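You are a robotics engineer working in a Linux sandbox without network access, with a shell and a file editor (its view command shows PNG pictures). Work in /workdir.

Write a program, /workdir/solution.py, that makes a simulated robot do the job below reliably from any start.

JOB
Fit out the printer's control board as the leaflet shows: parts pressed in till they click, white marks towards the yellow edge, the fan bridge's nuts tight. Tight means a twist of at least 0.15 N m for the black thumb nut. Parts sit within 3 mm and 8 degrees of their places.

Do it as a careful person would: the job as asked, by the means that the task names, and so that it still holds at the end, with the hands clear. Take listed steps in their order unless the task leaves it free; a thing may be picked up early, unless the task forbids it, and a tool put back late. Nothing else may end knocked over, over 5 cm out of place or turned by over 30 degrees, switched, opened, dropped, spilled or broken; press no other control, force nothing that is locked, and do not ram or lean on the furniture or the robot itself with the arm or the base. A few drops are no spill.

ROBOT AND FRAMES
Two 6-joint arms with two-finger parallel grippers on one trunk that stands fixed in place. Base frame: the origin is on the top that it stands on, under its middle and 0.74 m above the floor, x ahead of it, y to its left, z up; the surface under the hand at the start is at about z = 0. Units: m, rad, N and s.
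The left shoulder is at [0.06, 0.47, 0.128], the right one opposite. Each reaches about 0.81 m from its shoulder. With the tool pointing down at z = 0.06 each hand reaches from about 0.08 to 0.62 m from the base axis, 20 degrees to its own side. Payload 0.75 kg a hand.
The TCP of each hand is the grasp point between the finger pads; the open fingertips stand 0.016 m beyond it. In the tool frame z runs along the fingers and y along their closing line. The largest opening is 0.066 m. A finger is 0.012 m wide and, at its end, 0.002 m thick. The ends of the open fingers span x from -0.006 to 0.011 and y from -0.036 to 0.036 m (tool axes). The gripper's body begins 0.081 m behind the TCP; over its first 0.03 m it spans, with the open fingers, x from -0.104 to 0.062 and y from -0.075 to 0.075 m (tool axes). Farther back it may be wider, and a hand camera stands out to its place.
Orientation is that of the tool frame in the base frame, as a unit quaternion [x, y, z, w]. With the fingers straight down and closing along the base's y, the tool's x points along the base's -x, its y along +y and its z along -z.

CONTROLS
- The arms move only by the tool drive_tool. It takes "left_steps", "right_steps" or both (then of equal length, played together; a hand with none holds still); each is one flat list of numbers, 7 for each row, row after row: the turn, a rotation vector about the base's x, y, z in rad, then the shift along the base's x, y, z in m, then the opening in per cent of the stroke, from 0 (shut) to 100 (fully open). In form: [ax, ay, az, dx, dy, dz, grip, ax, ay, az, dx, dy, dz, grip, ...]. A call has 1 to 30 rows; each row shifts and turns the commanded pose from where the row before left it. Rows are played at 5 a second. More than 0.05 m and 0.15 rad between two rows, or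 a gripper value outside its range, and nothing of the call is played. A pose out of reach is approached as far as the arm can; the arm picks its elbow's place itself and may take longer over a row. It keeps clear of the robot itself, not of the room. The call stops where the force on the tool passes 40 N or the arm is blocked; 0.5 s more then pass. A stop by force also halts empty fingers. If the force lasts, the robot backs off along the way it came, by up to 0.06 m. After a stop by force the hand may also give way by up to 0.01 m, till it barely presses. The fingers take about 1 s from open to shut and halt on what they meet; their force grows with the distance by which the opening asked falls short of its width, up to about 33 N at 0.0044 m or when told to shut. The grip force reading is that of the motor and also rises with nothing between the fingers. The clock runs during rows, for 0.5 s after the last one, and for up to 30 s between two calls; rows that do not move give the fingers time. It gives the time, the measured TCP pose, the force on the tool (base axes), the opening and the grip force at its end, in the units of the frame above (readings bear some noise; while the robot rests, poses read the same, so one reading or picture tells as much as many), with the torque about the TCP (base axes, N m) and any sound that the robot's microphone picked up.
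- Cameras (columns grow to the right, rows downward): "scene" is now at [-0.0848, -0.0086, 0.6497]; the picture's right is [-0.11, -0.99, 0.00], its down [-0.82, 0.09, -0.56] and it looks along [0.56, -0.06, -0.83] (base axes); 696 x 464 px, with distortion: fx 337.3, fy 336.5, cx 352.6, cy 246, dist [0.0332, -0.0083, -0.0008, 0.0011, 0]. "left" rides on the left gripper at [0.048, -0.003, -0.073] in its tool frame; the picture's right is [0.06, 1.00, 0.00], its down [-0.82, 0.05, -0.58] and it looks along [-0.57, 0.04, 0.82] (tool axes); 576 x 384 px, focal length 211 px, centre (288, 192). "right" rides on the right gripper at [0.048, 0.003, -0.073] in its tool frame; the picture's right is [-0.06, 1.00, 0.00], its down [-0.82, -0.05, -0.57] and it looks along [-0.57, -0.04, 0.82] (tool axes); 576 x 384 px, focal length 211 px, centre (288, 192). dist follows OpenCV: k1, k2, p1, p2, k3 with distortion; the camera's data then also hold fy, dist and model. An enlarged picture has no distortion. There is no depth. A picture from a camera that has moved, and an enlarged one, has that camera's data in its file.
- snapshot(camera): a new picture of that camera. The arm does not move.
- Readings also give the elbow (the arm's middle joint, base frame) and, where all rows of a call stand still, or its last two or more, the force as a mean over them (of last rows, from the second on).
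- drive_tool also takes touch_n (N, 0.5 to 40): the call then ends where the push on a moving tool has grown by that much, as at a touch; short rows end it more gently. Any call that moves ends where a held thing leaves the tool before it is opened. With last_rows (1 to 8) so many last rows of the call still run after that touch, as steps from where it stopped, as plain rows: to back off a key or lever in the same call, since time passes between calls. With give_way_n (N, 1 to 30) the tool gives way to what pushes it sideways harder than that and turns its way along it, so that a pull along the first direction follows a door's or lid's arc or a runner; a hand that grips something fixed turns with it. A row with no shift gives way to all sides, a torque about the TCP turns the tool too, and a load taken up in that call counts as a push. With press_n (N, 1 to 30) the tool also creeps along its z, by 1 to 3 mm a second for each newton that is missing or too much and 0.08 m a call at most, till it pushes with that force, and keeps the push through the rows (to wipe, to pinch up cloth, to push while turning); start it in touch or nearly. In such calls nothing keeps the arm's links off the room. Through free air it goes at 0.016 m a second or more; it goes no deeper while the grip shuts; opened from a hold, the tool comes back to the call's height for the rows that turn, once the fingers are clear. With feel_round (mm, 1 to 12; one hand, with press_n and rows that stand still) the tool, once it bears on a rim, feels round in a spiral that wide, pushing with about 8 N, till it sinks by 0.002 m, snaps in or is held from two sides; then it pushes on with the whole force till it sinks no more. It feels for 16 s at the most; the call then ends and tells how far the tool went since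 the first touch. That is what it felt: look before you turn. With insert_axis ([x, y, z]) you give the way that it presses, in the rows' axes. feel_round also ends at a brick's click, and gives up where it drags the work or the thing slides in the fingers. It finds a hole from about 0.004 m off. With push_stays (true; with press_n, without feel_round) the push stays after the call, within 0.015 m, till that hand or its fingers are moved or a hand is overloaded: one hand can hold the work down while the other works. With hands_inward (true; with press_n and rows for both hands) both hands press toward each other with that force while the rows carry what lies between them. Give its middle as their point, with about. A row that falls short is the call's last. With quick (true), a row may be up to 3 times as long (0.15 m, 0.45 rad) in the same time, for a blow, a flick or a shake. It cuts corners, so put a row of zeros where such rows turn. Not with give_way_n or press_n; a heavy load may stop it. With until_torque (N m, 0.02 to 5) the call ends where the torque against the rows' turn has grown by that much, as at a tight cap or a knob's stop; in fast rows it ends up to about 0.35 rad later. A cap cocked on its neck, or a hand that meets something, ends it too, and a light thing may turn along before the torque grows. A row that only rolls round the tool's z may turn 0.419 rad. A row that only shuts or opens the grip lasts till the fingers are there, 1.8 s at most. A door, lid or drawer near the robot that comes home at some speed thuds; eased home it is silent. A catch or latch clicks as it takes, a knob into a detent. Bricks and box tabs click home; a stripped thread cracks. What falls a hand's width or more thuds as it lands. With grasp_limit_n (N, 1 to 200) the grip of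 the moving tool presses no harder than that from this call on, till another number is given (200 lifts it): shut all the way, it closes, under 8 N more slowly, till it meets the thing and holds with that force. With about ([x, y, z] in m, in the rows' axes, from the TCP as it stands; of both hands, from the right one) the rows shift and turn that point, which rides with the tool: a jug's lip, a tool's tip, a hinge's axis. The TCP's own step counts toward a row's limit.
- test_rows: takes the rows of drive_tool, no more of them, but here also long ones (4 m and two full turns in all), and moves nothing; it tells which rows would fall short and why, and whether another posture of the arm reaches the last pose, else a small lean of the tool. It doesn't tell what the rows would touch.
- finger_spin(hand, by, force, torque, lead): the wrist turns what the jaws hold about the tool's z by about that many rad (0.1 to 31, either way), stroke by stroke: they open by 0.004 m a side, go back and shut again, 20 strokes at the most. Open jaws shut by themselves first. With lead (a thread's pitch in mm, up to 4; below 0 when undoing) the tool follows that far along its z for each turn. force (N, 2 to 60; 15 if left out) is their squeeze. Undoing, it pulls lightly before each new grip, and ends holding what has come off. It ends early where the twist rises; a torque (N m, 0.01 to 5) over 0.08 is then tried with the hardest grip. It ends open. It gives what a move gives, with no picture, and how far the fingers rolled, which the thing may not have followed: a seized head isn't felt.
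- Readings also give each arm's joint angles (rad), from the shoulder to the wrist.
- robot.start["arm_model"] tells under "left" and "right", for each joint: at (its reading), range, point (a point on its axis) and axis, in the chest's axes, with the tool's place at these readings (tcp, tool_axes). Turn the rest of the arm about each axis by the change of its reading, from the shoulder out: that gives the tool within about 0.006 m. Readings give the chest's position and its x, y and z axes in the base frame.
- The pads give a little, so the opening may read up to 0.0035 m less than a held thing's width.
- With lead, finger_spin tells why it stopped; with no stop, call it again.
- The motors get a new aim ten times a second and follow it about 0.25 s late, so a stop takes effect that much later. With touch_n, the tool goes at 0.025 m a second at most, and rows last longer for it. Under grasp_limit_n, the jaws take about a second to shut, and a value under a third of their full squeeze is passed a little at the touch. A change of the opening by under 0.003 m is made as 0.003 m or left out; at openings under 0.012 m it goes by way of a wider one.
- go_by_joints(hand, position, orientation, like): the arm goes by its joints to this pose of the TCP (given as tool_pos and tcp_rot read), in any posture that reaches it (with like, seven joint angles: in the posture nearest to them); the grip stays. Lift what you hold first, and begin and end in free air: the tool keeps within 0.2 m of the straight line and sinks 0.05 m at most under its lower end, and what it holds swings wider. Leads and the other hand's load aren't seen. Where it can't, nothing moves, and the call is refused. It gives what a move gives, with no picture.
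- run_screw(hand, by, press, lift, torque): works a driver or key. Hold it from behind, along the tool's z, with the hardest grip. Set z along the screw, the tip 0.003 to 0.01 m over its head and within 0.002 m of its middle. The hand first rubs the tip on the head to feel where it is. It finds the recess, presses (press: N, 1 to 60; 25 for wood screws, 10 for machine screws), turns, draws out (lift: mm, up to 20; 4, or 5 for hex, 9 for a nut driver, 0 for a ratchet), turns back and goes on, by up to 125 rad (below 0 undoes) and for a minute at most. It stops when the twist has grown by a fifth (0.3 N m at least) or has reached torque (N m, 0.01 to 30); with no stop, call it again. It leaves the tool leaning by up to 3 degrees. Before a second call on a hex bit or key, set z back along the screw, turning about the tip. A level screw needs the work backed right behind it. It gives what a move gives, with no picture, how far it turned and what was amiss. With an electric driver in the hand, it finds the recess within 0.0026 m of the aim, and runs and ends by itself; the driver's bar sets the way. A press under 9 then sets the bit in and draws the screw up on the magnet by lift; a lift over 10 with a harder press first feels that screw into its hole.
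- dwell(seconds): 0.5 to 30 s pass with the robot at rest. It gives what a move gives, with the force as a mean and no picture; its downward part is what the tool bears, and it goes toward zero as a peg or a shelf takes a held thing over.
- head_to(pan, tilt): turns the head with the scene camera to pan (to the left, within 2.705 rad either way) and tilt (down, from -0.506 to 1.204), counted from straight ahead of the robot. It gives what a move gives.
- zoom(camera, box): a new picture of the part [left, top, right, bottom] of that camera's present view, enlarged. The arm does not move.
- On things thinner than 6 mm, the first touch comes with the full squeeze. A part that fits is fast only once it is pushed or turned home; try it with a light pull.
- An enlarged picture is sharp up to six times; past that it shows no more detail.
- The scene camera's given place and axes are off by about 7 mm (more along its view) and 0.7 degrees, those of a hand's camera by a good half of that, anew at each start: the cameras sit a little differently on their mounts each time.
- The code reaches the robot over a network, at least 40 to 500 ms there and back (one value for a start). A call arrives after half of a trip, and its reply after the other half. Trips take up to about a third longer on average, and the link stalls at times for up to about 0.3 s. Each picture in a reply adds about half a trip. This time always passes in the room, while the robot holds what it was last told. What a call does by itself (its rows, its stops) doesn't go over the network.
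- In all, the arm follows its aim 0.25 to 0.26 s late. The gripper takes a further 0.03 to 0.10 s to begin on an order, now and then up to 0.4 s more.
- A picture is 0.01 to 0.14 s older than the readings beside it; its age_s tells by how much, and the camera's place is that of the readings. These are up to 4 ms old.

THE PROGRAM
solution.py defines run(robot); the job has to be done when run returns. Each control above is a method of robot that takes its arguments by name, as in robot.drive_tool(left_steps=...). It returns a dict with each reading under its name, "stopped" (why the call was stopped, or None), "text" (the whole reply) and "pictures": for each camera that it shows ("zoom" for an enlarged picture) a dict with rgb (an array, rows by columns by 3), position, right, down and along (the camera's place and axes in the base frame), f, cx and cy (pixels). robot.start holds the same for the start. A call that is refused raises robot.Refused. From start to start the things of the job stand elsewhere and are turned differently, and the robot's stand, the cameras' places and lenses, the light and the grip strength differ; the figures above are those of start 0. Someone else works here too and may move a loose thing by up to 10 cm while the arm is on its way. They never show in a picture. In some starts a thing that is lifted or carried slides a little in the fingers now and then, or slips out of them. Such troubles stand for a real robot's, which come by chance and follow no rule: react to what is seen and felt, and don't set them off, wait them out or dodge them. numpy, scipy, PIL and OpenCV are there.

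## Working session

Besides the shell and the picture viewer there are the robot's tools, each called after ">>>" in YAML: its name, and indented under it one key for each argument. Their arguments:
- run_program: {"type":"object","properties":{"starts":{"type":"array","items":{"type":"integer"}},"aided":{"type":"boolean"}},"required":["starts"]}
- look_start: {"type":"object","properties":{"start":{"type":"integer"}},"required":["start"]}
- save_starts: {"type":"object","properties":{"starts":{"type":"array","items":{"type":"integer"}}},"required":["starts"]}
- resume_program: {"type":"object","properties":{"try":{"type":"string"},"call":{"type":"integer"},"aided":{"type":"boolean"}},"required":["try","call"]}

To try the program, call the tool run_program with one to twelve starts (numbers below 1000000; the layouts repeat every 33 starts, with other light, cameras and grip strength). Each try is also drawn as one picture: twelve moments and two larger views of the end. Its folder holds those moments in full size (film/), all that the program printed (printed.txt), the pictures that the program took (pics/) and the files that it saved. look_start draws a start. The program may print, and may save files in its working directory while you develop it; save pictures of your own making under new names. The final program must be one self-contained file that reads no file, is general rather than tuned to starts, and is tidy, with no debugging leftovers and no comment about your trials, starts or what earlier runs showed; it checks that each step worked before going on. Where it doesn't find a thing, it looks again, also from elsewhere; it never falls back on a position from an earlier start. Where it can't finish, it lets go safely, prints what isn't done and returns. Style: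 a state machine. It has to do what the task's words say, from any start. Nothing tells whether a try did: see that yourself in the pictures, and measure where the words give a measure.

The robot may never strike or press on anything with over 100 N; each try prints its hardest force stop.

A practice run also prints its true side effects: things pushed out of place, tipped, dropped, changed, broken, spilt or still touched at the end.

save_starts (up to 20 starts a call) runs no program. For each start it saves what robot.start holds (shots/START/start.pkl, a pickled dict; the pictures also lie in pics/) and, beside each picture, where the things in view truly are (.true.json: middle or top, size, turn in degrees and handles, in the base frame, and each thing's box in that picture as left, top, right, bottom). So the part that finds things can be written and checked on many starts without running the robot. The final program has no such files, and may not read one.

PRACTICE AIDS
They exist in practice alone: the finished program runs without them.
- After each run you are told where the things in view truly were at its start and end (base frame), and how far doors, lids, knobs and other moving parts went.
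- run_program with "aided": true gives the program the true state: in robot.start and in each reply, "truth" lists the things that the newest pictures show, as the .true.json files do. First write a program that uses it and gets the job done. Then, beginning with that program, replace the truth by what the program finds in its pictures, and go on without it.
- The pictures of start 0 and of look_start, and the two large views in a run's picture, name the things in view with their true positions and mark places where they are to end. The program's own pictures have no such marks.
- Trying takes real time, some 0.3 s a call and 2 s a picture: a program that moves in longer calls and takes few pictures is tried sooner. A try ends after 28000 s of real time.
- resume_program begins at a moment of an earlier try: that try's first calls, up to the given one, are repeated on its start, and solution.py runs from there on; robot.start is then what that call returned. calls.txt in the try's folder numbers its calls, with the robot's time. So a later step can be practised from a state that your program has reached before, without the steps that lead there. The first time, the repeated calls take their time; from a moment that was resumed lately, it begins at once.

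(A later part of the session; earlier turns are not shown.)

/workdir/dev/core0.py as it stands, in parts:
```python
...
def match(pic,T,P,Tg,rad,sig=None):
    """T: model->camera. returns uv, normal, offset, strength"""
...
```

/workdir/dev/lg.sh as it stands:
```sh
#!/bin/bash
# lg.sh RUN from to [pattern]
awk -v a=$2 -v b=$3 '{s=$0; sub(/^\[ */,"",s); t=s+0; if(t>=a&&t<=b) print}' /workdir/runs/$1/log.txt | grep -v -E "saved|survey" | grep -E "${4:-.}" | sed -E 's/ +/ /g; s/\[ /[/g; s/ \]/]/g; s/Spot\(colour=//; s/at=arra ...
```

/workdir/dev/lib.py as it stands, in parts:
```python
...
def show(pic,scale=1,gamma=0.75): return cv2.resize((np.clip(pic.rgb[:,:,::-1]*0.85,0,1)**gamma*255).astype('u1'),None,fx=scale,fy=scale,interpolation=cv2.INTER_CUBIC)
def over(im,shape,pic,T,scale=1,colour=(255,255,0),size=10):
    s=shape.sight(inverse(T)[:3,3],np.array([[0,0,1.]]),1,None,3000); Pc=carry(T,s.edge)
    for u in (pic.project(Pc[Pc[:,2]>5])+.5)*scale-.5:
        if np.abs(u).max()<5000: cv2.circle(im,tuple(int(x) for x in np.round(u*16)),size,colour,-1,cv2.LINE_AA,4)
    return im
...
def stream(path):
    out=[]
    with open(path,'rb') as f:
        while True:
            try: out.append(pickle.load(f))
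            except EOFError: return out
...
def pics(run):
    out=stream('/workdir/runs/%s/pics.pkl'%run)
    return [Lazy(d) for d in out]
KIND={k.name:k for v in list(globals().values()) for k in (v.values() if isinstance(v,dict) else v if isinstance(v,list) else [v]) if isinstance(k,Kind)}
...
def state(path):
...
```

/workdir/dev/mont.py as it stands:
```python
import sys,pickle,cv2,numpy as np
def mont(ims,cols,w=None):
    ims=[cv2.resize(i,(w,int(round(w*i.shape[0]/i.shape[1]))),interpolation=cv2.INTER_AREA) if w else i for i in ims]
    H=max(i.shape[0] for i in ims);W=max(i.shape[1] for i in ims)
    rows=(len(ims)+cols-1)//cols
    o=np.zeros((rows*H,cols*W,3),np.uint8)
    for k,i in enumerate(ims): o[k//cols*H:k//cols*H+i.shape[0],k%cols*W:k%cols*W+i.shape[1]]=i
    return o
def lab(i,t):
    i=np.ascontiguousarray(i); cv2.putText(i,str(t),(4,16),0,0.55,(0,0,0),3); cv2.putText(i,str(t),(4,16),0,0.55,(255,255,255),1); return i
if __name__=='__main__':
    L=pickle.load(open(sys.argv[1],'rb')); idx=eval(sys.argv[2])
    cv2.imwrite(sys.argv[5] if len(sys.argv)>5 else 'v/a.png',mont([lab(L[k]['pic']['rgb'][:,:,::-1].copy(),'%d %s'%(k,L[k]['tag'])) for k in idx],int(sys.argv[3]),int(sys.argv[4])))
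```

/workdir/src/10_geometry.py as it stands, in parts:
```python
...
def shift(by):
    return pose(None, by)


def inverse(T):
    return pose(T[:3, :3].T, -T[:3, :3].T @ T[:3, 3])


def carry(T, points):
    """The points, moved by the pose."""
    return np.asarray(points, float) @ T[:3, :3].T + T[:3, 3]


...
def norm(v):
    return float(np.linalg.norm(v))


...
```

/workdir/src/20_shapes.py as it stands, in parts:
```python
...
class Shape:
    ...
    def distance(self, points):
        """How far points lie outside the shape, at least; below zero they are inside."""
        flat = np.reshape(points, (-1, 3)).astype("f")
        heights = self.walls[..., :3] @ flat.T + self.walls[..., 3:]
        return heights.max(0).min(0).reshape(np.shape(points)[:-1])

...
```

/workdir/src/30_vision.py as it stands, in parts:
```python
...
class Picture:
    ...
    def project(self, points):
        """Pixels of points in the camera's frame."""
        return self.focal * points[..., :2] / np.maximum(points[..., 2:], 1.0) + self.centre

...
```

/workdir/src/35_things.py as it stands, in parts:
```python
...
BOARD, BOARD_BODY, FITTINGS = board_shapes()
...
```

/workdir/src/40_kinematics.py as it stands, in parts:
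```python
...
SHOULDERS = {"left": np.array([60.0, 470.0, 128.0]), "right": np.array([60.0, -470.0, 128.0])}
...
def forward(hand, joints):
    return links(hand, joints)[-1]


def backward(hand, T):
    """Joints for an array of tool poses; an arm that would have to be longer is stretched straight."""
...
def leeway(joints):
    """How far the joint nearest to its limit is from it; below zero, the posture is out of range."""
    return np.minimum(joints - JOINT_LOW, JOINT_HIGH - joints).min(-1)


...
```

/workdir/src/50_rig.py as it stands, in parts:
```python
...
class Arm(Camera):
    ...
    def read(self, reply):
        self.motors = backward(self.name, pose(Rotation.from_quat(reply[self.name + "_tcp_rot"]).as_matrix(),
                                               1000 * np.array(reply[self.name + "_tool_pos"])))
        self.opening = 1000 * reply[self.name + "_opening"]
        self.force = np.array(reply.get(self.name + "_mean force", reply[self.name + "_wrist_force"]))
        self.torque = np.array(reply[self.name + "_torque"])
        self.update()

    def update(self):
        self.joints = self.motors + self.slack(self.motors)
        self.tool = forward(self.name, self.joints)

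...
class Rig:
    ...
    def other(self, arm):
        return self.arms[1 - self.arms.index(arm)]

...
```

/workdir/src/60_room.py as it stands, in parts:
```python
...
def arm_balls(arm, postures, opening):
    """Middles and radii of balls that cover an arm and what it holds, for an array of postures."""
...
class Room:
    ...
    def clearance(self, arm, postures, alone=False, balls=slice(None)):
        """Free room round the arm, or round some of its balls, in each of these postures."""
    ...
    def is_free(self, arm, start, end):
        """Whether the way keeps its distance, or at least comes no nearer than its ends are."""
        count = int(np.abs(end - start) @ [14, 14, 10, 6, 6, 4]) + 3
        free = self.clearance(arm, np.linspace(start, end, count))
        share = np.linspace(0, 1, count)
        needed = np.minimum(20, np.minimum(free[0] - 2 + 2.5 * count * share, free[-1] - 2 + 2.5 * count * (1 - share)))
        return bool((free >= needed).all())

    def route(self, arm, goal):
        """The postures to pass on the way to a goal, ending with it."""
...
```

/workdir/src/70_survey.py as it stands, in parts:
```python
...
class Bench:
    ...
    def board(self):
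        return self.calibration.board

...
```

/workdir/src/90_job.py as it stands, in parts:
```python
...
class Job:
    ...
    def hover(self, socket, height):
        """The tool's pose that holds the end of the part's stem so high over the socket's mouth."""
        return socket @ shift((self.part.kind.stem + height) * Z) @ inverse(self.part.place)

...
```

View /workdir/v/a.png

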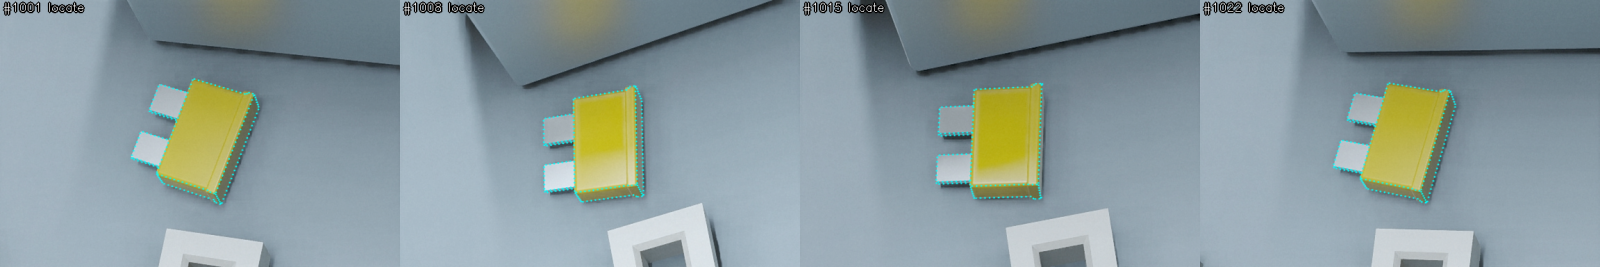

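```bash
cd /workdir; W=190 dev/lg.sh 036_start36 1135 1215 "STATE|TROUBLE|grasp|meeting" | head -24; W=190 dev/lg.sh 036_start36 1545 1575 "STATE|TROUBLE|grasp|meeting"; W=190 dev/lg.sh 036_start35 1150 1175 "STATE|TROUBLE|grasp|meeting";  W=190 dev/lg.sh 036_start34 2010 2035 "STATE|TROUBLE|grasp|meeting"; W=190 dev/lg.sh 036_start38 120 145 "STATE|TROUBLE|grasp|meeting"
```

```text
[1140 #659] STATE inspect relay cpu 43
[1140 #660] next grasp (1.0) z [0. -0. -1.] y [-1. 0. 0.] tip [0. 0. 15.5] w 16.0 c 0.00 | held z [1. -0. 0.01] y [0. 1. 0.] tip [-1.15 -0.1 12.11] w 22.1 c 0.00
[1140 #660] STATE hand_over relay cpu 43
[1140 #660] meeting [165.78 121.33 139.32] [-1.84 0.47 2.1 1.45 1.78 -2.01]
[1166 #673] STATE inspect relay cpu 43
[1166 #674] next grasp (0.0) None | held z [-0.03 0. -1.] y [-1. 0. 0.03] tip [-0.01 -0.04 15.29] w 16.0 c 0.00
[1166 #674] STATE insert relay cpu 43
[1166 #674] TROUBLE there is no free way
[1166 #674] STATE recover relay cpu 43
[1172 #678] STATE inspect relay cpu 43
[1172 #679] next grasp (0.0) None | held z [-0.04 0. -1.] y [-1. -0. 0.04] tip [-0.1 0. 15.21] w 16.0 c 0.00
[1172 #679] STATE insert relay cpu 43
[1172 #679] TROUBLE there is no free way
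[1172 #679] STATE recover relay cpu 44
[1175 #681] STATE inspect relay cpu 44
[1175 #682] next grasp (0.0) None | held z [-0.04 0. -1.] y [-1. -0. 0.04] tip [-0.08 0.07 15.06] w 16.0 c 0.00
[1175 #682] STATE insert relay cpu 44
[1175 #682] TROUBLE there is no free way
[1175 #682] STATE recover relay cpu 44
[1178 #684] STATE inspect relay cpu 44
[1178 #685] next grasp (0.1) None | held z [-0.04 0. -1.] y [-1. -0. 0.04] tip [-0.12 0.11 14.95] w 16.0 c 0.00
[1178 #685] STATE insert relay cpu 44
[1178 #685] TROUBLE there is no free way
[1178 #685] STATE recover relay cpu 44
[1552 #910] STATE inspect green terminal block cpu 53
[1552 #911] next grasp (1.2) z [0. 0. -1.] y [0. 1. 0.] tip [-0. 0. 10.7] w 15.0 c 0.09 | held z [-1. -0.01 0.01] y [-0.01 1. 0.] tip [-2.4 -0.12 1.55] w 15.2 c 0.00
[1552 #911] STATE hand_over green terminal block cpu 53
[1552 #911] meeting [168.37 109.62 121.68] [1.34 0.47 1.37 0.19 0.71 1.51]
[1561 #913] TROUBLE there is no free way
[1561 #913] STATE recover green terminal block cpu 53
[1564 #915] STATE inspect green terminal block cpu 53
[1564 #916] next grasp (1.2) z [0. -0. -1.] y [1. 0. 0.] tip [0. 0. 10.7] w 12.8 c 0.10 | held z [-1. -0.02 0.01] y [-0.02 1. 0.] tip [-2.47 -0.16 1.56] w 15.2 c 0.00
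[1564 #916] STATE hand_over green terminal block cpu 53
[1564 #916] meeting [210.74 -144.85 139.03] [0.68 0.09 2.04 0.95 1.32 1.32]
[1160 #746] STATE inspect yellow fuse cpu 45
[1160 #747] next grasp (1.0) z [0. 0. -1.] y [0. -1. 0.] tip [0. 0. 6.3] w 4.5 c 0.03 | held z [0.04 -0.97 0.23] y [-1. -0.05 -0.02] tip [0.03 -2.79 5.73] w 18.9 c 0.00
[1160 #747] STATE hand_over yellow fuse cpu 45
[1160 #747] meeting [175.97 127.27 129.41] [1.26 0.62 1.09 0.45 1. 1.12]
[1166 #748] TROUBLE there is no free way
[1166 #748] STATE recover yellow fuse cpu 45
[1169 #750] STATE inspect yellow fuse cpu 45
[1169 #751] next grasp (1.1) z [0. 0. -1.] y [0. -1. 0.] tip [-0. 0. 8.1] w 4.5 c 0.15 | held z [0.03 -0.98 0.2] y [-1. -0.04 -0.01] tip [-0.06 -2.85 5.76] w 18.9 c 0.00
[1169 #751] STATE hand_over yellow fuse cpu 45
[1169 #751] meeting [202.83 -48.12 126.93] [1.51 0.09 2.06 -1.1 0.72 -1.52]
[2018 #1070] STATE inspect orange terminal block cpu 51
[2018 #1071] next grasp (1.5) z [0. 0. -1.] y [0. 1. 0.] tip [0. 0. 6.4] w 22.6 c 0.00 | held z [-0.02 0. 1.] y [-1. -0. -0.02] tip [-0.08 -0.28 6.65] w 13.1 c 0.00
[2018 #1071] STATE hand_over orange terminal block cpu 51
[2028 #1073] meeting [204.68 30.13 173.25] [-1.65 0.46 2.08 2.02 1.58 2.46]
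[2028 #1073] TROUBLE there is no free way
[2028 #1073] STATE recover orange terminal block cpu 51
[2031 #1075] STATE inspect orange terminal block cpu 51
[2031 #1076] next grasp (1.5) z [0. 0. -1.] y [0. -1. 0.] tip [0. 0. 2.9] w 22.6 c 0.02 | held z [-0.02 -0. 1.] y [-1. 0. -0.02] tip [-0.1 -0.28 6.68] w 13.1 c 0.00
[2031 #1076] STATE hand_over orange terminal block cpu 51
[2031 #1076] meeting [157.52 -60.23 175.77] [-1.03 0.5 1.59 -1.53 1.27 2.07]
[131 #78] STATE inspect blue driver cpu 7
[131 #79] next grasp (2.1) z [0. 0. -1.] y [0. -1. 0.] tip [-3.6 0. 10.9] w 12.9 c 0.70 | held z [-1. -0.01 -0.01] y [0.01 -1. 0.] tip [5.52 0. 15.28] w 12.9 c 0.00
[131 #79] STATE hand_over blue driver cpu 7
[137 #80] meeting [191.48 85.58 139.99] [1.2 0.6 1.05 0.43 1.25 -1.65]
[137 #80] TROUBLE there is no free way
[137 #80] STATE recover blue driver cpu 8
[140 #82] STATE inspect blue driver cpu 8
[140 #83] next grasp (2.2) z [0. 0. -1.] y [0. -1. 0.] tip [-3.6 0. 10.9] w 12.9 c 0.79 | held z [-1. -0. -0.01] y [0. -1. 0.] tip [5.39 0.01 15.33] w 12.9 c 0.00
[140 #83] STATE hand_over blue driver cpu 8
[140 #83] meeting [183.57 -60.43 116.48] [1.62 0.11 2.32 -1.82 0.84 1.95]
```

```bash
cd /workdir; cat > dev/route1.py <<'E'
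exec(open('/workdir/dev/lib.py').read())
def at(run,st,n):
    j=state('%s/state_%s.pkl'%(run,st)); C=[c for c in stream('/workdir/runs/%s/calls.pkl'%run) if c['n']<=n][-1]
    for a in j.rig.arms: a.motors=C['arms'][a.name]['motors']; a.opening=a.grip=C['arms'][a.name]['opening']; a.update()
    return j
def why(j,arm,q):
    m,r=arm_balls(arm,q,max(arm.opening,arm.grip)); out=[]
    for k,(s,p) in enumerate(j.room.obstacles):
        d=s.distance(carry(inverse(p),m))-r; out.append((d.min().round(),'obst%d ball%d'%(k,d.argmin())))
    nb=np.maximum(np.linalg.norm(m[8:,:2]-SHOULDERS[arm.name][:2],axis=-1)-95,m[8:,2]-330)-r[8:]; out.append((nb.min().round(),'base'))
    o=j.rig.other(arm); t,tr=arm_balls(o,o.joints,o.opening); out.append(((np.linalg.norm(m[:,None]-t,axis=-1)-tr-r[:,None]).min().round(),'other'))
    return sorted(out)[:2]
if __name__=='__main__':
    j=state('036_start36/state_insert8.pkl'); arm=j.part.holder; print(arm.name,arm.joints,why(j,arm,arm.joints))
    goal=j.hover(j.bench.board@j.seat,7); q=backward(arm.name,shift(45*Z)@goal); print(q,why(j,arm,q))
    o=j.rig.other(arm); print(o.name,o.joints,why(j,o,o.joints),why(j,o,o.home))
    for a,g in ((o,o.home),(arm,q)):
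        print(j.room.clearance(a,np.linspace(a.joints,g,25)).round())
E
python3 dev/route1.py
```

```text
right [1.07 0.59 1.29 1.04 1.2  0.96] [(np.float64(4.0), 'obst4 ball13'), (np.float64(21.0), 'other')]
[0.98 0.54 1.01 0.03 1.6  2.55] [(np.float64(1.0), 'obst4 ball21'), (np.float64(89.0), 'obst0 ball21')]
left [-0.62 -0.05  2.36 -1.37  1.21 -1.81] [(np.float64(21.0), 'other'), (np.float64(40.0), 'obst4 ball10')] [(np.float64(91.0), 'base'), (np.float64(135.0), 'obst0 ball0')]
[ 21.  33.  40.  51.  62.  73.  85.  98. 107. 105. 104. 104. 105. 107. 110. 113. 114. 102.  98.  99.  96.  94.  92.  92.  91.]
[ 4.  6.  8.  5.  2.  5.  9. 13. 18. 20. 14.  7.  7.  4. -4. -8. -7. -6. -4. -2.  1.  4.  7.  8.  1.]
```

```bash
cd /workdir; cat > /tmp/a.py <<'E'
exec(open('/workdir/dev/route1.py').read().split("if __name__")[0])
j=state('036_start36/state_insert8.pkl'); arm=j.part.holder
o=j.rig.other(arm); 
try: print(j.room.route(o,o.home))
except Trouble as t: print(t)
o.motors=o.home; o.update()
goal=j.hover(j.bench.board@j.seat,7); q=backward(arm.name,shift(45*Z)@goal)
for T in forward(arm.name,[arm.joints,q]):
  for lift,back in ((50,0),(0,60),(110,0),(60,60),(170,0)):
    s=backward(arm.name,shift(lift*Z-back*T[:3,2])@T); print(lift,back,s,leeway(s).round(2),j.room.clearance(arm,s).round(),j.room.is_free(arm,arm.joints,s),j.room.is_free(arm,s,q), j.room.clearance(arm,np.linspace(s,q,6)).round())
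print(arm.tool, forward(arm.name,q))
E
python3 /tmp/a.py; cat src/40_kinematics.py
```

```text
[array([ 0.36, -0.34,  1.85,  0.  ,  1.63,  0.36])]
50 0 [1.07 0.55 1.2  1.   1.28 1.09] 0.6 40.0 True False [40. 44. 25. 10.  9.  1.]
0 60 [0.97 0.52 1.29 1.01 1.32 0.97] 0.63 24.0 False False [24. 28. 10.  4.  6.  1.]
110 0 [1.07 0.53 1.04 0.96 1.38 1.25] 0.62 100.0 True True [100.  81.  54.  34.  21.   1.]
60 60 [0.97 0.49 1.15 0.98 1.42 1.12] 0.66 84.0 True True [84. 68. 44. 27. 17.  1.]
170 0 [1.07 0.56 0.77 0.93 1.52 1.43] 0.52 111.0 True True [111. 116.  90.  58.  33.   1.]
50 0 [0.98 0.57 0.79 0.03 1.79 2.55] 0.31 51.0 False True [51. 41. 31. 21. 11.  1.]
0 60 [0.97 0.59 0.73 0.03 1.84 2.55] 0.26 61.0 False True [61. 50. 38. 26. 13.  1.]
110 0 [0.98 0.78 0.2  0.04 2.18 2.57] -0.08 109.0 False True [109.  91.  71.  49.  26.   1.]
60 60 [0.97 0.77 0.2  0.04 2.19 2.56] -0.09 113.0 False True [113.  96.  75.  52.  27.   1.]
170 0 [0.98 0.7  0.2  0.04 2.26 2.57] -0.16 117.0 False True [117. 119.  94.  65.  33.   1.]
[[ -0.68   0.41  -0.61 178.07]
 [  0.     0.83   0.55  81.37]
 [  0.74   0.37  -0.56 138.25]
 [  0.     0.     0.     1.  ]] [[ -0.     1.    -0.03 335.91]
 [  1.     0.     0.01 -49.77]
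 [  0.01  -0.03  -1.   161.62]
 [  0.     0.     0.     1.  ]]
# ---------------------------------------------------------------------------------------------
# Kinematics
# ---------------------------------------------------------------------------------------------

SHOULDERS = {"left": np.array([60.0, 470.0, 128.0]), "right": np.array([60.0, -470.0, 128.0])}
UPPER_ARM, UPPER_BEND, FOREARM, WRIST_TO_TCP = 305.85, 0.196, 300.0, 199.7
LONGEST_SPAN = 598.5  # from the shoulder to the wrist, for working
# Joints: waist, shoulder, elbow, forearm roll, wrist pitch, wrist roll. The wrist never passes straight.
JOINT_LOW = np.array([-2.6, -1.6, 0.25, -2.9, 0.3, -2.9])
JOINT_HIGH = np.array([2.6, 1.15, 2.95, 2.9, 2.1, 2.9])
JOINT_AXES = (2, 1, 1, 2, 1, 2)
DOWN = np.diag([-1.0, 1.0, -1.0])


def spin(axis, angle):
    """Rotation matrices about one of the three axes, for an array of angles."""
    angle = np.asarray(angle, float)
    R = np.zeros(angle.shape + (3, 3))
    a, b = (axis + 1) % 3, (axis + 2) % 3
    R[..., axis, axis] = 1
    R[..., a, a] = R[..., b, b] = np.cos(angle)
    R[..., b, a] = np.sin(angle)
    R[..., a, b] = -R[..., b, a]
    return R


def links(hand, joints):
    """Poses of the six links, each at its joint, and of the tool; for an array of postures."""
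    joints = np.asarray(joints, float)
    T = np.broadcast_to(shift(SHOULDERS[hand]), joints.shape[:-1] + (4, 4))
    lengths = {2: UPPER_ARM * np.array([np.sin(UPPER_BEND), 0, np.cos(UPPER_BEND)]), 3: FOREARM * Z}
    chain = []
    for k, axis in enumerate(JOINT_AXES):
        step = np.broadcast_to(shift(lengths.get(k, 0)), T.shape).copy()
        step[..., :3, :3] = spin(axis, joints[..., k])
        T = T @ step
        chain.append(T)
    return chain + [T @ shift(WRIST_TO_TCP * Z)]


def forward(hand, joints):
    return links(hand, joints)[-1]


def backward(hand, T):
    """Joints for an array of tool poses; an arm that would have to be longer is stretched straight."""
    R = T[..., :3, :3]
    wrist = T[..., :3, 3] - WRIST_TO_TCP * R[..., 2] - SHOULDERS[hand]
    out, span = np.hypot(wrist[..., 0], wrist[..., 1]), np.linalg.norm(wrist, axis=-1)
    waist = np.arctan2(wrist[..., 1], wrist[..., 0])
    bend = np.arccos(np.clip((span ** 2 - UPPER_ARM ** 2 - FOREARM ** 2) / (2 * UPPER_ARM * FOREARM), -1, 1))
    lean = np.arctan2(out, wrist[..., 2]) - np.arctan2(FOREARM * np.sin(bend), UPPER_ARM + FOREARM * np.cos(bend))
    W = np.swapaxes(spin(2, waist) @ spin(1, lean + bend), -1, -2) @ R
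    return np.stack([waist, lean - UPPER_BEND, bend + UPPER_BEND, np.arctan2(W[..., 1, 2], W[..., 0, 2]),
                     np.arccos(np.clip(W[..., 2, 2], -1, 1)), np.arctan2(W[..., 2, 1], -W[..., 2, 0])], -1)


def leeway(joints):
    """How far the joint nearest to its limit is from it; below zero, the posture is out of range."""
    return np.minimum(joints - JOINT_LOW, JOINT_HIGH - joints).min(-1)


def joint_effects(hand, joints, point):
    """Turn, and shift of a point that rides on the tool, per rad of each joint (one column each)."""
    chain = links(hand, joints)
    axes = np.array([T[:3, axis] for T, axis in zip(chain, JOINT_AXES)])
    return np.c_[axes, np.cross(axes, point - np.array([T[:3, 3] for T in chain[:6]]))].T


def gravity_loads(hand, joints):
    """Torque of the arm's weight about each joint, in N m."""
    chain = links(hand, joints)
    weights = [(1, (30, 0, 200), 8.0), (2, (0, 0, 140), 7.0), (4, (0, 0, 40), 2.0), (5, (-12, 0, 85), 7.0)]
    loads = np.zeros(np.shape(joints))
    for link, middle, newtons in weights:
        at = chain[link][..., :3, :3] @ np.array(middle, float) + chain[link][..., :3, 3]
        for k in range(1, link + 1):
            reach, axis = (at - chain[k][..., :3, 3]) / 1000, chain[k][..., :3, JOINT_AXES[k]]
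            loads[..., k] += newtons * (reach[..., 0] * axis[..., 1] - reach[..., 1] * axis[..., 0])
    return loads
```

```bash
cd /workdir; cat > /tmp/a.py <<'E'
exec(open('/workdir/dev/route1.py').read().split("if __name__")[0])
j=at('036_start36','insert8',674); arm=j.part.holder
o=j.rig.other(arm); print(o.joints,why(j,o,o.joints),arm.joints,why(j,arm,arm.joints))
print(j.room.clearance(o,np.linspace(o.joints,o.home,25)).round())
try: print(j.room.route(o,o.home))
except Trouble as t: print(t)
for run,st,n,hand,goal in (('036_start36','14',913,None,[1.34,0.47,1.37,0.19,0.71,1.51]),('036_start35','12',748,None,[1.26,0.62,1.09,0.45,1.,1.12]),('036_start34','16',1073,None,[-1.65,0.46,2.08,2.02,1.58,2.46]),('036_start38','0',80,None,[1.2,0.6,1.05,0.43,1.25,-1.65])):
    j=at(run,st,n); print(run)
    for a in j.rig.arms: print('  ',a.name,a.joints,why(j,a,a.joints),'%.0f'%a.opening)
    a=j.rig.arms[int(goal[0]>0)]; print('   goal',why(j,a,np.array(goal)))
E
python3 /tmp/a.py | sed 's/np.float64//g'
```

```text
[-2.    0.5   2.04  1.33  1.85 -1.97] [((16.0), 'obst3 ball13'), ((26.0), 'obst2 ball13')] [ 1.37  0.47  1.26 -0.02  0.81 -0.15] [((29.0), 'other'), ((51.0), 'obst4 ball10')]
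[ 16.   2. -14. -46. -40. -49. -34. -39. -25.  -1.  25.  54.  86. 104. 109. 115. 122. 119. 115. 111. 107. 103.  99.  95.  91.]
there is no free way
036_start36
   left [ 0.38 -0.34  1.81 -0.03  1.67  0.38] [((89.0), 'base'), ((135.0), 'obst0 ball0')] 10
   right [1.34 0.51 1.32 0.18 0.78 1.52] [((58.0), 'obst0 ball17'), ((59.0), 'obst3 ball4')] 14
   goal [((59.0), 'obst4 ball10'), ((63.0), 'obst2 ball11')]
036_start35
   left [ 0.32 -0.33  1.81  0.04  1.67  0.32] [((90.0), 'base'), ((135.0), 'obst0 ball0')] 10
   right [1.26 0.65 1.05 0.42 1.05 1.16] [((43.0), 'obst4 ball14'), ((65.0), 'obst0 ball17')] 18
   goal [((45.0), 'obst4 ball10'), ((74.0), 'obst0 ball17')]
036_start34
   left [-1.23  0.48  1.19 -0.43  1.19 -0.44] [((51.0), 'obst4 ball10'), ((88.0), 'obst3 ball4')] 12
   right [-0.34 -0.32  1.83 -0.01  1.67 -0.34] [((93.0), 'base'), ((136.0), 'obst0 ball0')] 32
   goal [((14.0), 'obst3 ball8'), ((24.0), 'obst2 ball8')]
036_start38
   left [ 0.35 -0.35  1.84  0.    1.64  0.33] [((88.0), 'base'), ((135.0), 'obst0 ball0')] 30
   right [ 1.17  0.53  1.48  1.08  0.8  -0.18] [((13.0), 'obst4 ball14'), ((47.0), 'obst0 ball17')] 12
   goal [((34.0), 'obst4 ball10'), ((82.0), 'obst3 ball3')]
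```

```bash
cd /workdir; f(){ echo "== $1"; W=200 dev/lg.sh 036_start$1 $2 $3 | grep -v "reply drive_tool None" | tail -${4:-7}; }; f 34 890 952 40; f 35 490 519; f 36 850 870; f 38 620 647; f 39 880 899
```

```text
== 34
[899 #481] settled False [-0.17 0.12 0.08 0.47 1.46 4.33]
[901 #483] push 4 F [1.91 4.95 2.01] turn [-0.52 -0.08 -0.] end [-0.63 -1.49 -3.92] open 15.8
[901 #484] watch right stick OK e 0.47 c 0.80 seen 82 sure 0 turned 0.3 side 0.0 depth -0.2 (raw +0.1 0.1deg) sd 1.2
[901 #484] sight e 0.79 seen 524 board off [0.07 -0.17 -0.16] [0.16 2.31 -0.56] => turn [-0.38 -0.29 -0.06] end [-0.45 -1.4 -4.13]
[904 #485] push 9 F [3.53 9.07 12.2] turn [-0.54 -0.32 0.26] end [-1.71 -1.69 -6.9] open 15.8
[905 #486] push 14 F [3.8 9.19 16.7] turn [-0.6 -0.74 0.36] end [-1.45 -3.79 -7.33] open 15.8
[909 #489] watch right stick OK e 0.45 c 0.73 seen 92 sure 0 turned 1.1 side 0.3 depth 0.1 (raw -0.3 0.9deg) sd 1.2
[909 #489] sight e 0.79 seen 526 board off [-0.01 -0.08 -0.03] [-0.37 -2.07 -0.73] => turn [-1.2 -1.3 0.16] end [-0.82 0.37 8.38]
[914 #492] settled True [-0.21 -0.42 0.22 0.41 0.23 -0.42]
[917 #494] push 4 F [0.17 0.9 1.5] turn [-1.05 -0.31 0.16] end [0.25 -0.06 -5.36] open 15.8
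[917 #495] watch right stick OK e 0.52 c 0.75 seen 79 sure 0 turned 1.0 side 0.4 depth 0.6 (raw -0.5 1.2deg) sd 1.1
[917 #495] sight e 0.80 seen 518 board off [0.1 -0.21 -0.12] [-0.12 -2.08 -0.51] => turn [-0.11 -0.2 0.35] end [-0.01 0.97 -5.81]
[919 #496] push 9 F [2. 5.93 13.43] turn [-0.53 -0.29 0.25] end [-1.24 0.34 -7.89] open 15.8
[921 #497] push 14 F [2.53 7.94 19.7] turn [-0.76 -0.7 0.2] end [-0.99 -2.2 -8.81] open 15.8
[924 #499] TROUBLE the stick does not go in
[924 #499] STATE recover stick cpu 29
[928 #502] STATE inspect stick cpu 29
[928 #503] watch right stick OK e 0.49 c 0.66 seen 91 sure 0 turned 1.5 side 0.6 depth -0.0 (raw +0.0 0.0deg) sd 2.1
[928 #503] next grasp (0.9) None | held z [-0.04 0.2 -0.98] y [-1. -0.04 0.03] tip [-0.52 0.66 23.39] w 17.0 c 0.00
[928 #503] STATE insert stick cpu 29
[933 #506] watch right stick OK e 0.48 c 0.64 seen 91 sure 0 turned 1.5 side 0.4 depth 0.9 (raw -1.0 0.9deg) sd 1.9
[933 #506] sight e 0.79 seen 560 board off [-0.01 -0.14 -0.04] [-0.21 0.08 -1.01] => turn [-1.63 -0.48 -0.3] end [-1.81 -1.05 6.53]
[943 #513] settled True [-0.06 0.13 -0.1 0.68 0.39 1.36]
[946 #515] push 4 F [-4.22 -6.86 -1.5] turn [-1.95 0.31 -0.06] end [0.98 -4.85 -7.41] open 15.8
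[946 #516] watch right stick BAD e 0.34 c 0.62 seen 90 sure 0 turned 0.8 side 0.2 depth -0.0 (raw -0.0 0.8deg) sd 1.9
[946 #517] watch right stick OK e 0.42 c 0.91 seen 46 sure 0 turned 23.4 side 6.6 depth 0.3 (raw -0.1 1.5deg) sd 4.0
[946 #517] sight e 0.82 seen 518 board off [0.02 -0.14 -0.11] [-0.15 -0.11 -0.76] => turn [21.41 -0.34 0.26] end [-0.22 8.22 -2.62]
[951 #520] watch right stick OK e 0.63 c 0.91 seen 51 sure 0 turned 1.2 side 0.9 depth -1.4 (raw +1.3 2.4deg) sd 3.5
[951 #520] sight e 0.83 seen 607 board off [0.06 -0.22 -0.1] [-0.11 0.14 -1.01] => turn [20.78 -1.42 -0.14] end [2.27 8.52 7.24]
[951 #520] TROUBLE a pose is out of reach
[951 #520] STATE recover stick cpu 30
== 35
[515 #337] push 4 F [0.12 -0.33 1.27] turn [1.21 0.19 -0.07] end [-1. 4.78 -6.34] open 12.9
[515 #338] watch left gold driver OK e 0.72 c 0.91 seen 203 sure 383 turned 0.2 side 0.0 depth -0.0 (raw -0.2 0.2deg) sd 1.1
[515 #338] sight e 0.61 seen 380 board off [-0.3 0.47 0.3] [1.6 1.3 -1.15] => turn [1.52 -0.3 0.24] end [-1.37 5.16 -5.6]
[518 #341] watch left gold driver OK e 0.76 c 0.93 seen 205 sure 383 turned 0.1 side 0.0 depth -0.0 (raw -0.2 0.1deg) sd 1.0
[518 #341] sight e 0.72 seen 400 board off [0.28 0. 0.61] [1.46 -1.87 -0.49] => turn [-0.21 -0.51 -0.03] end [-1.26 8.49 5.48]
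[518 #341] TROUBLE a pose is out of reach
[518 #341] STATE recover gold driver cpu 24
== 36
[865 #504] push 9 F [4.77 11.15 12.74] turn [0.48 0.67 0.09] end [1.63 1.15 -7.15] open 15.8
[866 #505] push 14 F [3.76 8.48 17.] turn [1.31 0.83 0.06] end [1.35 5.78 -8.47] open 15.8
[869 #508] watch right stick BAD e 0.36 c 0.60 seen 91 sure 0 turned 1.1 side 0.1 depth 0.1 (raw +0.1 1.1deg) sd 1.2
[869 #509] watch right stick OK e 0.67 c 0.88 seen 60 sure 0 turned 23.7 side 5.3 depth 1.9 (raw -0.2 0.1deg) sd 1.9
[869 #509] sight e 0.86 seen 576 board off [-0.05 -0.19 -0.01] [0.23 -0.88 -0.28] => turn [-22.57 -0.64 0.3] end [4.06 -7.77 9.79]
[869 #509] TROUBLE a pose is out of reach
[869 #509] STATE recover stick cpu 33
== 38
[642 #457] push 14 F [5.5 10. 16.02] turn [-0.75 -0.58 0.14] end [-1.38 -3.15 -6.6] open 12.9
[643 #458] push 18 F [6.88 11.25 21.03] turn [-1.3 -0.66 -0.18] end [-1.18 -8.95 -9.31] open 12.9
[646 #461] watch right gold driver BAD e 0.24 c 0.94 seen 119 sure 290 turned 0.5 side 0.5 depth -0.0 (raw -0.0 0.5deg) sd 1.1
[646 #462] watch right gold driver OK e 0.86 c 0.97 seen 260 sure 290 turned 36.6 side 1.6 depth -9.0 (raw -0.0 0.0deg) sd 0.9
[646 #462] sight e 0.75 seen 497 board off [-0.06 0.02 -0.19] [-2.02 0.99 -0.26] => turn [35.28 -4.86 -1.41] end [1.43 -3.32 15.16]
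[646 #462] TROUBLE a pose is out of reach
[646 #462] STATE recover gold driver cpu 26
== 39
[895 #601] watch right stick OK e 0.48 c 0.80 seen 85 sure 0 turned 0.0 side 0.0 depth 0.0 (raw +0.0 0.1deg) sd 1.3
[895 #601] sight e 0.80 seen 500 board off [-0.16 -0. -0.23] [0.68 1.66 -0.61] => turn [-0.74 0.11 0.09] end [-3.2 -0.05 -7.06]
[898 #604] watch right stick BAD e 0.39 c 0.83 seen 78 sure 0 turned 1.4 side 0.7 depth 0.2 (raw +0.2 1.4deg) sd 1.3
[898 #605] watch right stick OK e 0.68 c 0.91 seen 89 sure 0 turned 8.0 side 1.7 depth 0.5 (raw +0.8 0.6deg) sd 1.4
[898 #605] sight e 0.83 seen 574 board off [-0.19 -0.04 -0.17] [0.4 -0.66 -0.5] => turn [6.93 0.6 0.21] end [-3.94 5.57 5.24]
[898 #605] TROUBLE a pose is out of reach
[898 #605] STATE recover stick cpu 35
```

```bash
cd /workdir; cat > dev/ins.py <<'E'
import sys,re,glob
# per insertion: hand, number of landings, first lines
for run in sys.argv[1:]:
    out=[]; cur=None
    for l in open('/workdir/runs/%s/log.txt'%run):
        m=re.match(r'\[ *(\d+) #(\d+)\] +(.*)',l)
        if not m: continue
        t,n,s=m.groups()
        if s.startswith('STATE'):
            if s.split()[1] in('insert','lay_bridge','start_nut'): cur=[' '.join(s.split()[2:-2]),t,0,'?',0]; out.append(cur)
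            else: cur=None
        elif cur:
            if s.startswith('push 4'): cur[2]+=1
            if s.startswith('watch'): cur[3]=s.split()[1][0]
            if s.startswith('settled False'): cur[4]+=1
    print(run,'; '.join('%s@%s %s%d%s'%(c[0].replace(' terminal block','B').replace(' driver','D').replace(' fuse','F').replace(' module',''),c[1],c[3],c[2],'!'*c[4]) for c in out if c[2]!=1 and c[0]!='fan bridge' or c[4]),' [%d]'%len(out))
E
python3 dev/ins.py 036_start3{3,4,5,6,7,8,9} 036_start40
```

```text
036_start33 blueD@161 r2; blueD@266 r1!; goldD@459 r2!!  [6]
036_start34 blueD@176 r2!; blueD@284 r1!; goldD@383 r2; wireless@718 l2!; stick@805 r7!!!!; stick@956 r7!!; greenB@1682 l2!!; orangeB@2064 r2!  [23]
036_start35 blueD@291 r4!; goldD@455 l5!!!; goldD@563 r2; fan bridge@1565 l4!  [20]
036_start36 blueD@207 l5; goldD@407 r2; processor@673 l2; wireless@730 l1!; stick@796 r4!!; relay@1166 ?0; relay@1172 ?0; relay@1175 ?0; relay@1178 ?0; relay@1184 ?0; relay@1187 ?0; relay@1190 ?0; relay@1195 ?0; relay@1198 ?0; orangeB@1845 l1!; fan bridge@1908 l4!; thumb nut@2194 l2!  [30]
036_start37 stick@608 r4; relay@713 r2!; blueF@941 l2; greenB@1539 ?0; greenB@1780 ?0  [16]
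036_start38 goldD@394 r7!!; goldD@491 r7; goldD@569 r6!!; goldD@755 r7!; goldD@925 l2; processor@1177 l2; stick@1347 l2; relay@1514 r1!; thumb nut@2417 l2  [24]
036_start39 blueD@158 l1!; blueD@258 r2; goldD@454 r6!; redD@668 r1!; wireless@783 l1!; stick@844 r4!; stick@990 l5  [14]
036_start40 goldD@403 r2; stick@674 r5; orangeB@1654 l1!; thumb nut@1965 l2  [20]
```

```bash
cd /workdir; f(){ echo "== $1"; W=150 dev/lg.sh 036_start$1 $2 $3 | grep -v "reply drive_tool None" | grep -v watch | head -${4:-7}; }; f 40 674 760 22; f 37 608 680 18; f 38 394 440 16
```

```text
== 40
[674 #410] STATE inspect stick cpu 27
[674 #411] next grasp (3.0) None | held z [0.01 0.52 -0.86] y [-1. 0.01 -0.] tip [-0.13 0.61 19.37] w 17.0 c 0.00
[674 #411] STATE insert stick cpu 27
[683 #415] sight e 0.78 seen 523 board off [0.16 0.06 -0.09] [-0.92 -0.07 -0.73] => turn [-0.43 0.29 0.22] end [-0.76 -0.86 1.99]
[684 #416] settled True [0. 0.09 0.08 0.01 -0.16 -0.4]
[687 #418] push 4 F [2.97 7.21 6.52] turn [-0.17 -0.84 0.54] end [-0.2 -0.36 -2.61] open 15.8
[687 #419] sight e 0.76 seen 449 board off [0.03 0.12 -0.08] [-1.07 -0.25 -0.92] => turn [0.21 -0.96 0.44] end [-0.05 -0.11 -2.48]
[688 #420] push 9 F [1.99 6.58 11.98] turn [-0.72 -1.52 0.86] end [-0.3 -2.67 -4.23] open 15.8
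[691 #423] sight e 0.78 seen 499 board off [0.23 0.13 -0.13] [-1.29 -0.46 -0.87] => turn [-1.91 -1.29 0.96] end [0.04 -3.58 2.97]
[695 #427] settled True [-0.26 0.04 -0.09 -0.17 0.54 -0.98]
[698 #429] push 4 F [1.72 3.95 9.93] turn [-0.1 -0.61 0.39] end [0.51 0.15 -0.63] open 15.8
[698 #430] sight e 0.78 seen 469 board off [-0.01 0.15 -0.05] [-0.97 -0.16 -1.03] => turn [0.11 -0.21 0.32] end [0.02 -0.28 -0.6]
[699 #431] push 9 F [1.92 6.58 10.72] turn [-1.26 -1.6 0.93] end [-0.61 -3.67 -3.96] open 15.8
[701 #434] sight e 0.78 seen 476 board off [0.07 0.11 -0.07] [-1.11 -0.52 -0.86] => turn [-1.25 -1.43 0.93] end [-0.19 -3.46 1.61]
[705 #437] settled True [0.07 -0.04 0.05 -0.22 -0.18 -0.59]
[707 #439] push 4 F [0.13 2.04 10.44] turn [-0.48 0.04 0.27] end [0.04 -0.7 -0.89] open 15.8
[707 #440] sight e 0.79 seen 460 board off [0.06 0.19 0.01] [-1. -0.28 -1.09] => turn [-0.1 0.09 0.08] end [-0.14 -0.73 -0.63]
[709 #441] push 9 F [0.68 5.03 11.06] turn [-1.39 -1.3 1.11] end [-0.65 -3.46 -4.14] open 15.8
[711 #444] sight e 0.77 seen 458 board off [0.24 0.16 -0.03] [-1.05 1.01 -0.48] => turn [-1.24 -0.93 1.44] end [-1.19 -4.82 0.91]
[714 #446] settled True [0.15 0.06 0.01 -0.35 -0.1 0.57]
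[716 #448] push 4 F [1.39 5.63 3.95] turn [-0.26 -0.16 0.91] end [-2.39 0.04 -4.17] open 15.8
[716 #450] sight e 0.77 seen 455 board off [0.03 0.15 0.03] [-0.98 1.01 -0.97] => turn [6.51 -0.82 0.64] end [-2.1 3.42 -2.45]
== 37
[608 #376] STATE inspect stick cpu 23
[608 #377] next grasp (0.9) None | held z [-0.01 -0.25 -0.97] y [1. -0.01 -0.01] tip [-0.15 -1.7 23.16] w 17.0 c 0.00
[608 #377] STATE insert stick cpu 23
[617 #380] sight e 0.78 seen 589 board off [0.07 -0.22 -0.16] [-0.24 0.08 -0.83] => turn [0.89 -0.14 0.05] end [-1.12 0.56 4.01]
[618 #381] settled True [0.12 -0.18 0.17 0.04 0.12 -0.38]
[621 #383] push 4 F [2.31 5.09 7.65] turn [-0.18 0.3 0.24] end [0.3 0.3 -1.44] open 15.8
[621 #384] sight e 0.78 seen 572 board off [-0.01 -0.3 -0.06] [-0.17 -0.16 -1.02] => turn [-0.42 0.5 0.04] end [0.21 0.07 -1.34]
[622 #385] push 9 F [-1.24 -0.87 10.48] turn [0.97 0.64 0.36] end [0.65 4.08 -3.7] open 15.8
[624 #388] sight e 0.79 seen 538 board off [0.1 -0.23 -0.05] [-0.27 0. -1.12] => turn [0.76 0.46 0.43] end [1.87 5.17 2.03]
[631 #394] settled True [-0.03 -0.13 -0.09 0.34 -0.16 -1.08]
[634 #396] push 4 F [-2.29 -3.04 6.86] turn [0.2 0.33 0.12] end [-0.03 0.75 0.13] open 15.8
[634 #398] sight e 0.76 seen 579 board off [0.06 -0.21 -0.07] [-0.4 -0.08 -0.92] => turn [-6.41 0.43 -1.09] end [-0.31 -3.04 0.67]
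[636 #401] sight e 0.77 seen 599 board off [0.12 -0.16 -0.05] [-0.38 -0.1 -0.95] => turn [-6.46 0.14 -1.38] end [0.44 -3.41 4.82]
[643 #407] settled True [-0.04 -0.01 -0. -0.26 0.77 1.57]
[645 #409] push 4 F [0.58 2.32 7.78] turn [0.16 -0.2 0.] end [1.8 1.15 -0.61] open 15.8
[645 #410] sight e 0.78 seen 505 board off [0.01 -0.22 -0.03] [-0.19 -0.01 -0.97] => turn [-0.54 -0.04 -0.09] end [1.86 1. -0.54]
[648 #413] sight e 0.80 seen 500 board off [0.05 -0.27 -0.09] [-0.15 1.37 -1.02] => turn [-0.81 0.01 -0.08] end [2.24 2.83 -0.32]
[653 #418] settled True [0.26 0.09 -0.46 0.12 -0.63 -1.72]
== 38
[394 #231] STATE inspect gold driver cpu 17
[394 #232] next grasp (2.3) None | held z [-0. 0.27 -0.96] y [1. -0.01 -0.] tip [2.8 -3.7 11.68] w 14.1 c 0.00
[394 #232] STATE insert gold driver cpu 17
[407 #236] sight e 0.67 seen 434 board off [0.13 -0.21 0.07] [0.11 0.74 0.29] => turn [-0.5 0.72 0.02] end [-0.88 -0.16 2.92]
[408 #237] settled True [0.01 0.27 -0.16 0.01 0.2 -0.72]
[411 #239] push 4 F [-1.7 -1.54 0.33] turn [-1.54 0.09 0.07] end [0.42 -5.42 -8.91] open 12.9
[411 #240] sight e 0.77 seen 479 board off [0.2 0.13 -0.02] [-0.24 0.68 -0.27] => turn [-1.68 -0.49 0.13] end [0.96 -5.4 -8.32]
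[414 #243] sight e 0.64 seen 470 board off [1.53 -0.5 0.58] [0.67 0.84 0.97] => turn [-3.53 0.5 -0.45] end [-0.16 -5.78 1.81]
[422 #250] settled False [0.21 -0.15 0.01 -2.15 -0.71 1.5]
[425 #252] push 4 F [0.59 0.32 1.44] turn [-1.37 -0.39 -0.03] end [2.07 -5.86 -6.35] open 12.9
[425 #253] sight e 0.76 seen 498 board off [0.1 0.25 0.02] [-0.43 0.51 -0.26] => turn [-0.05 -1.1 0.7] end [3.25 -5.4 -5.2]
[428 #256] sight e 0.75 seen 492 board off [0.1 0.17 0.13] [-0.16 0.54 -0.34] => turn [-0.56 -1.08 0.93] end [3.27 -6.23 5.17]
[430 #258] settled True [-0. -0.21 0.12 0.37 0.1 0.66]
[432 #260] push 4 F [2.19 3.63 10.05] turn [-0.27 -0.64 0.39] end [1.82 -0.58 -1.72] open 12.9
[432 #261] sight e 0.74 seen 426 board off [0.21 0.12 0.04] [-0.38 0.84 -0.1] => turn [-0.56 -0.42 0.48] end [1.9 -0.95 -1.94]
[434 #262] push 9 F [4.94 9.45 15.8] turn [-0.47 -1.18 0.65] end [1.71 -1.54 -2.7] open 12.9
```

```bash
cd /workdir; cat > dev/pair.py <<'E'
exec(open('/workdir/dev/lib.py').read())
# pair.py RUN n n n : held part and board overlays on the same picture
run=sys.argv[1]; N=[int(a) for a in sys.argv[2:]]; L=[d for d in pics(run) if d['n'] in N]; ims=[]
for n in N:
    D=[d for d in L if d['n']==n]; P=D[0]['P']; im=show(P,2,0.6); c=None
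    for d in D:
        if 'T' in d:
            S=BOARD if d['kind']=='board' else KIND[d['kind']].shape
            over(im,S,P,d['T'],2,(255,255,0) if S is BOARD else (255,0,255),12)
            if S is not BOARD: c=(2*P.project(carry(d['T'],(0,0,0)))).astype(int)
    if c is not None: im=cv2.copyMakeBorder(im,250,250,250,250,0)[c[1]:c[1]+500,c[0]:c[0]+500]
    ims.append(lab(im,'#%d'%n))
cv2.imwrite('/workdir/v/a.png',mont(ims,min(3,len(ims)),500))
E
python3 dev/pair.py 036_start40 415 419 423 430 440 450
```

```text
(no output)
```

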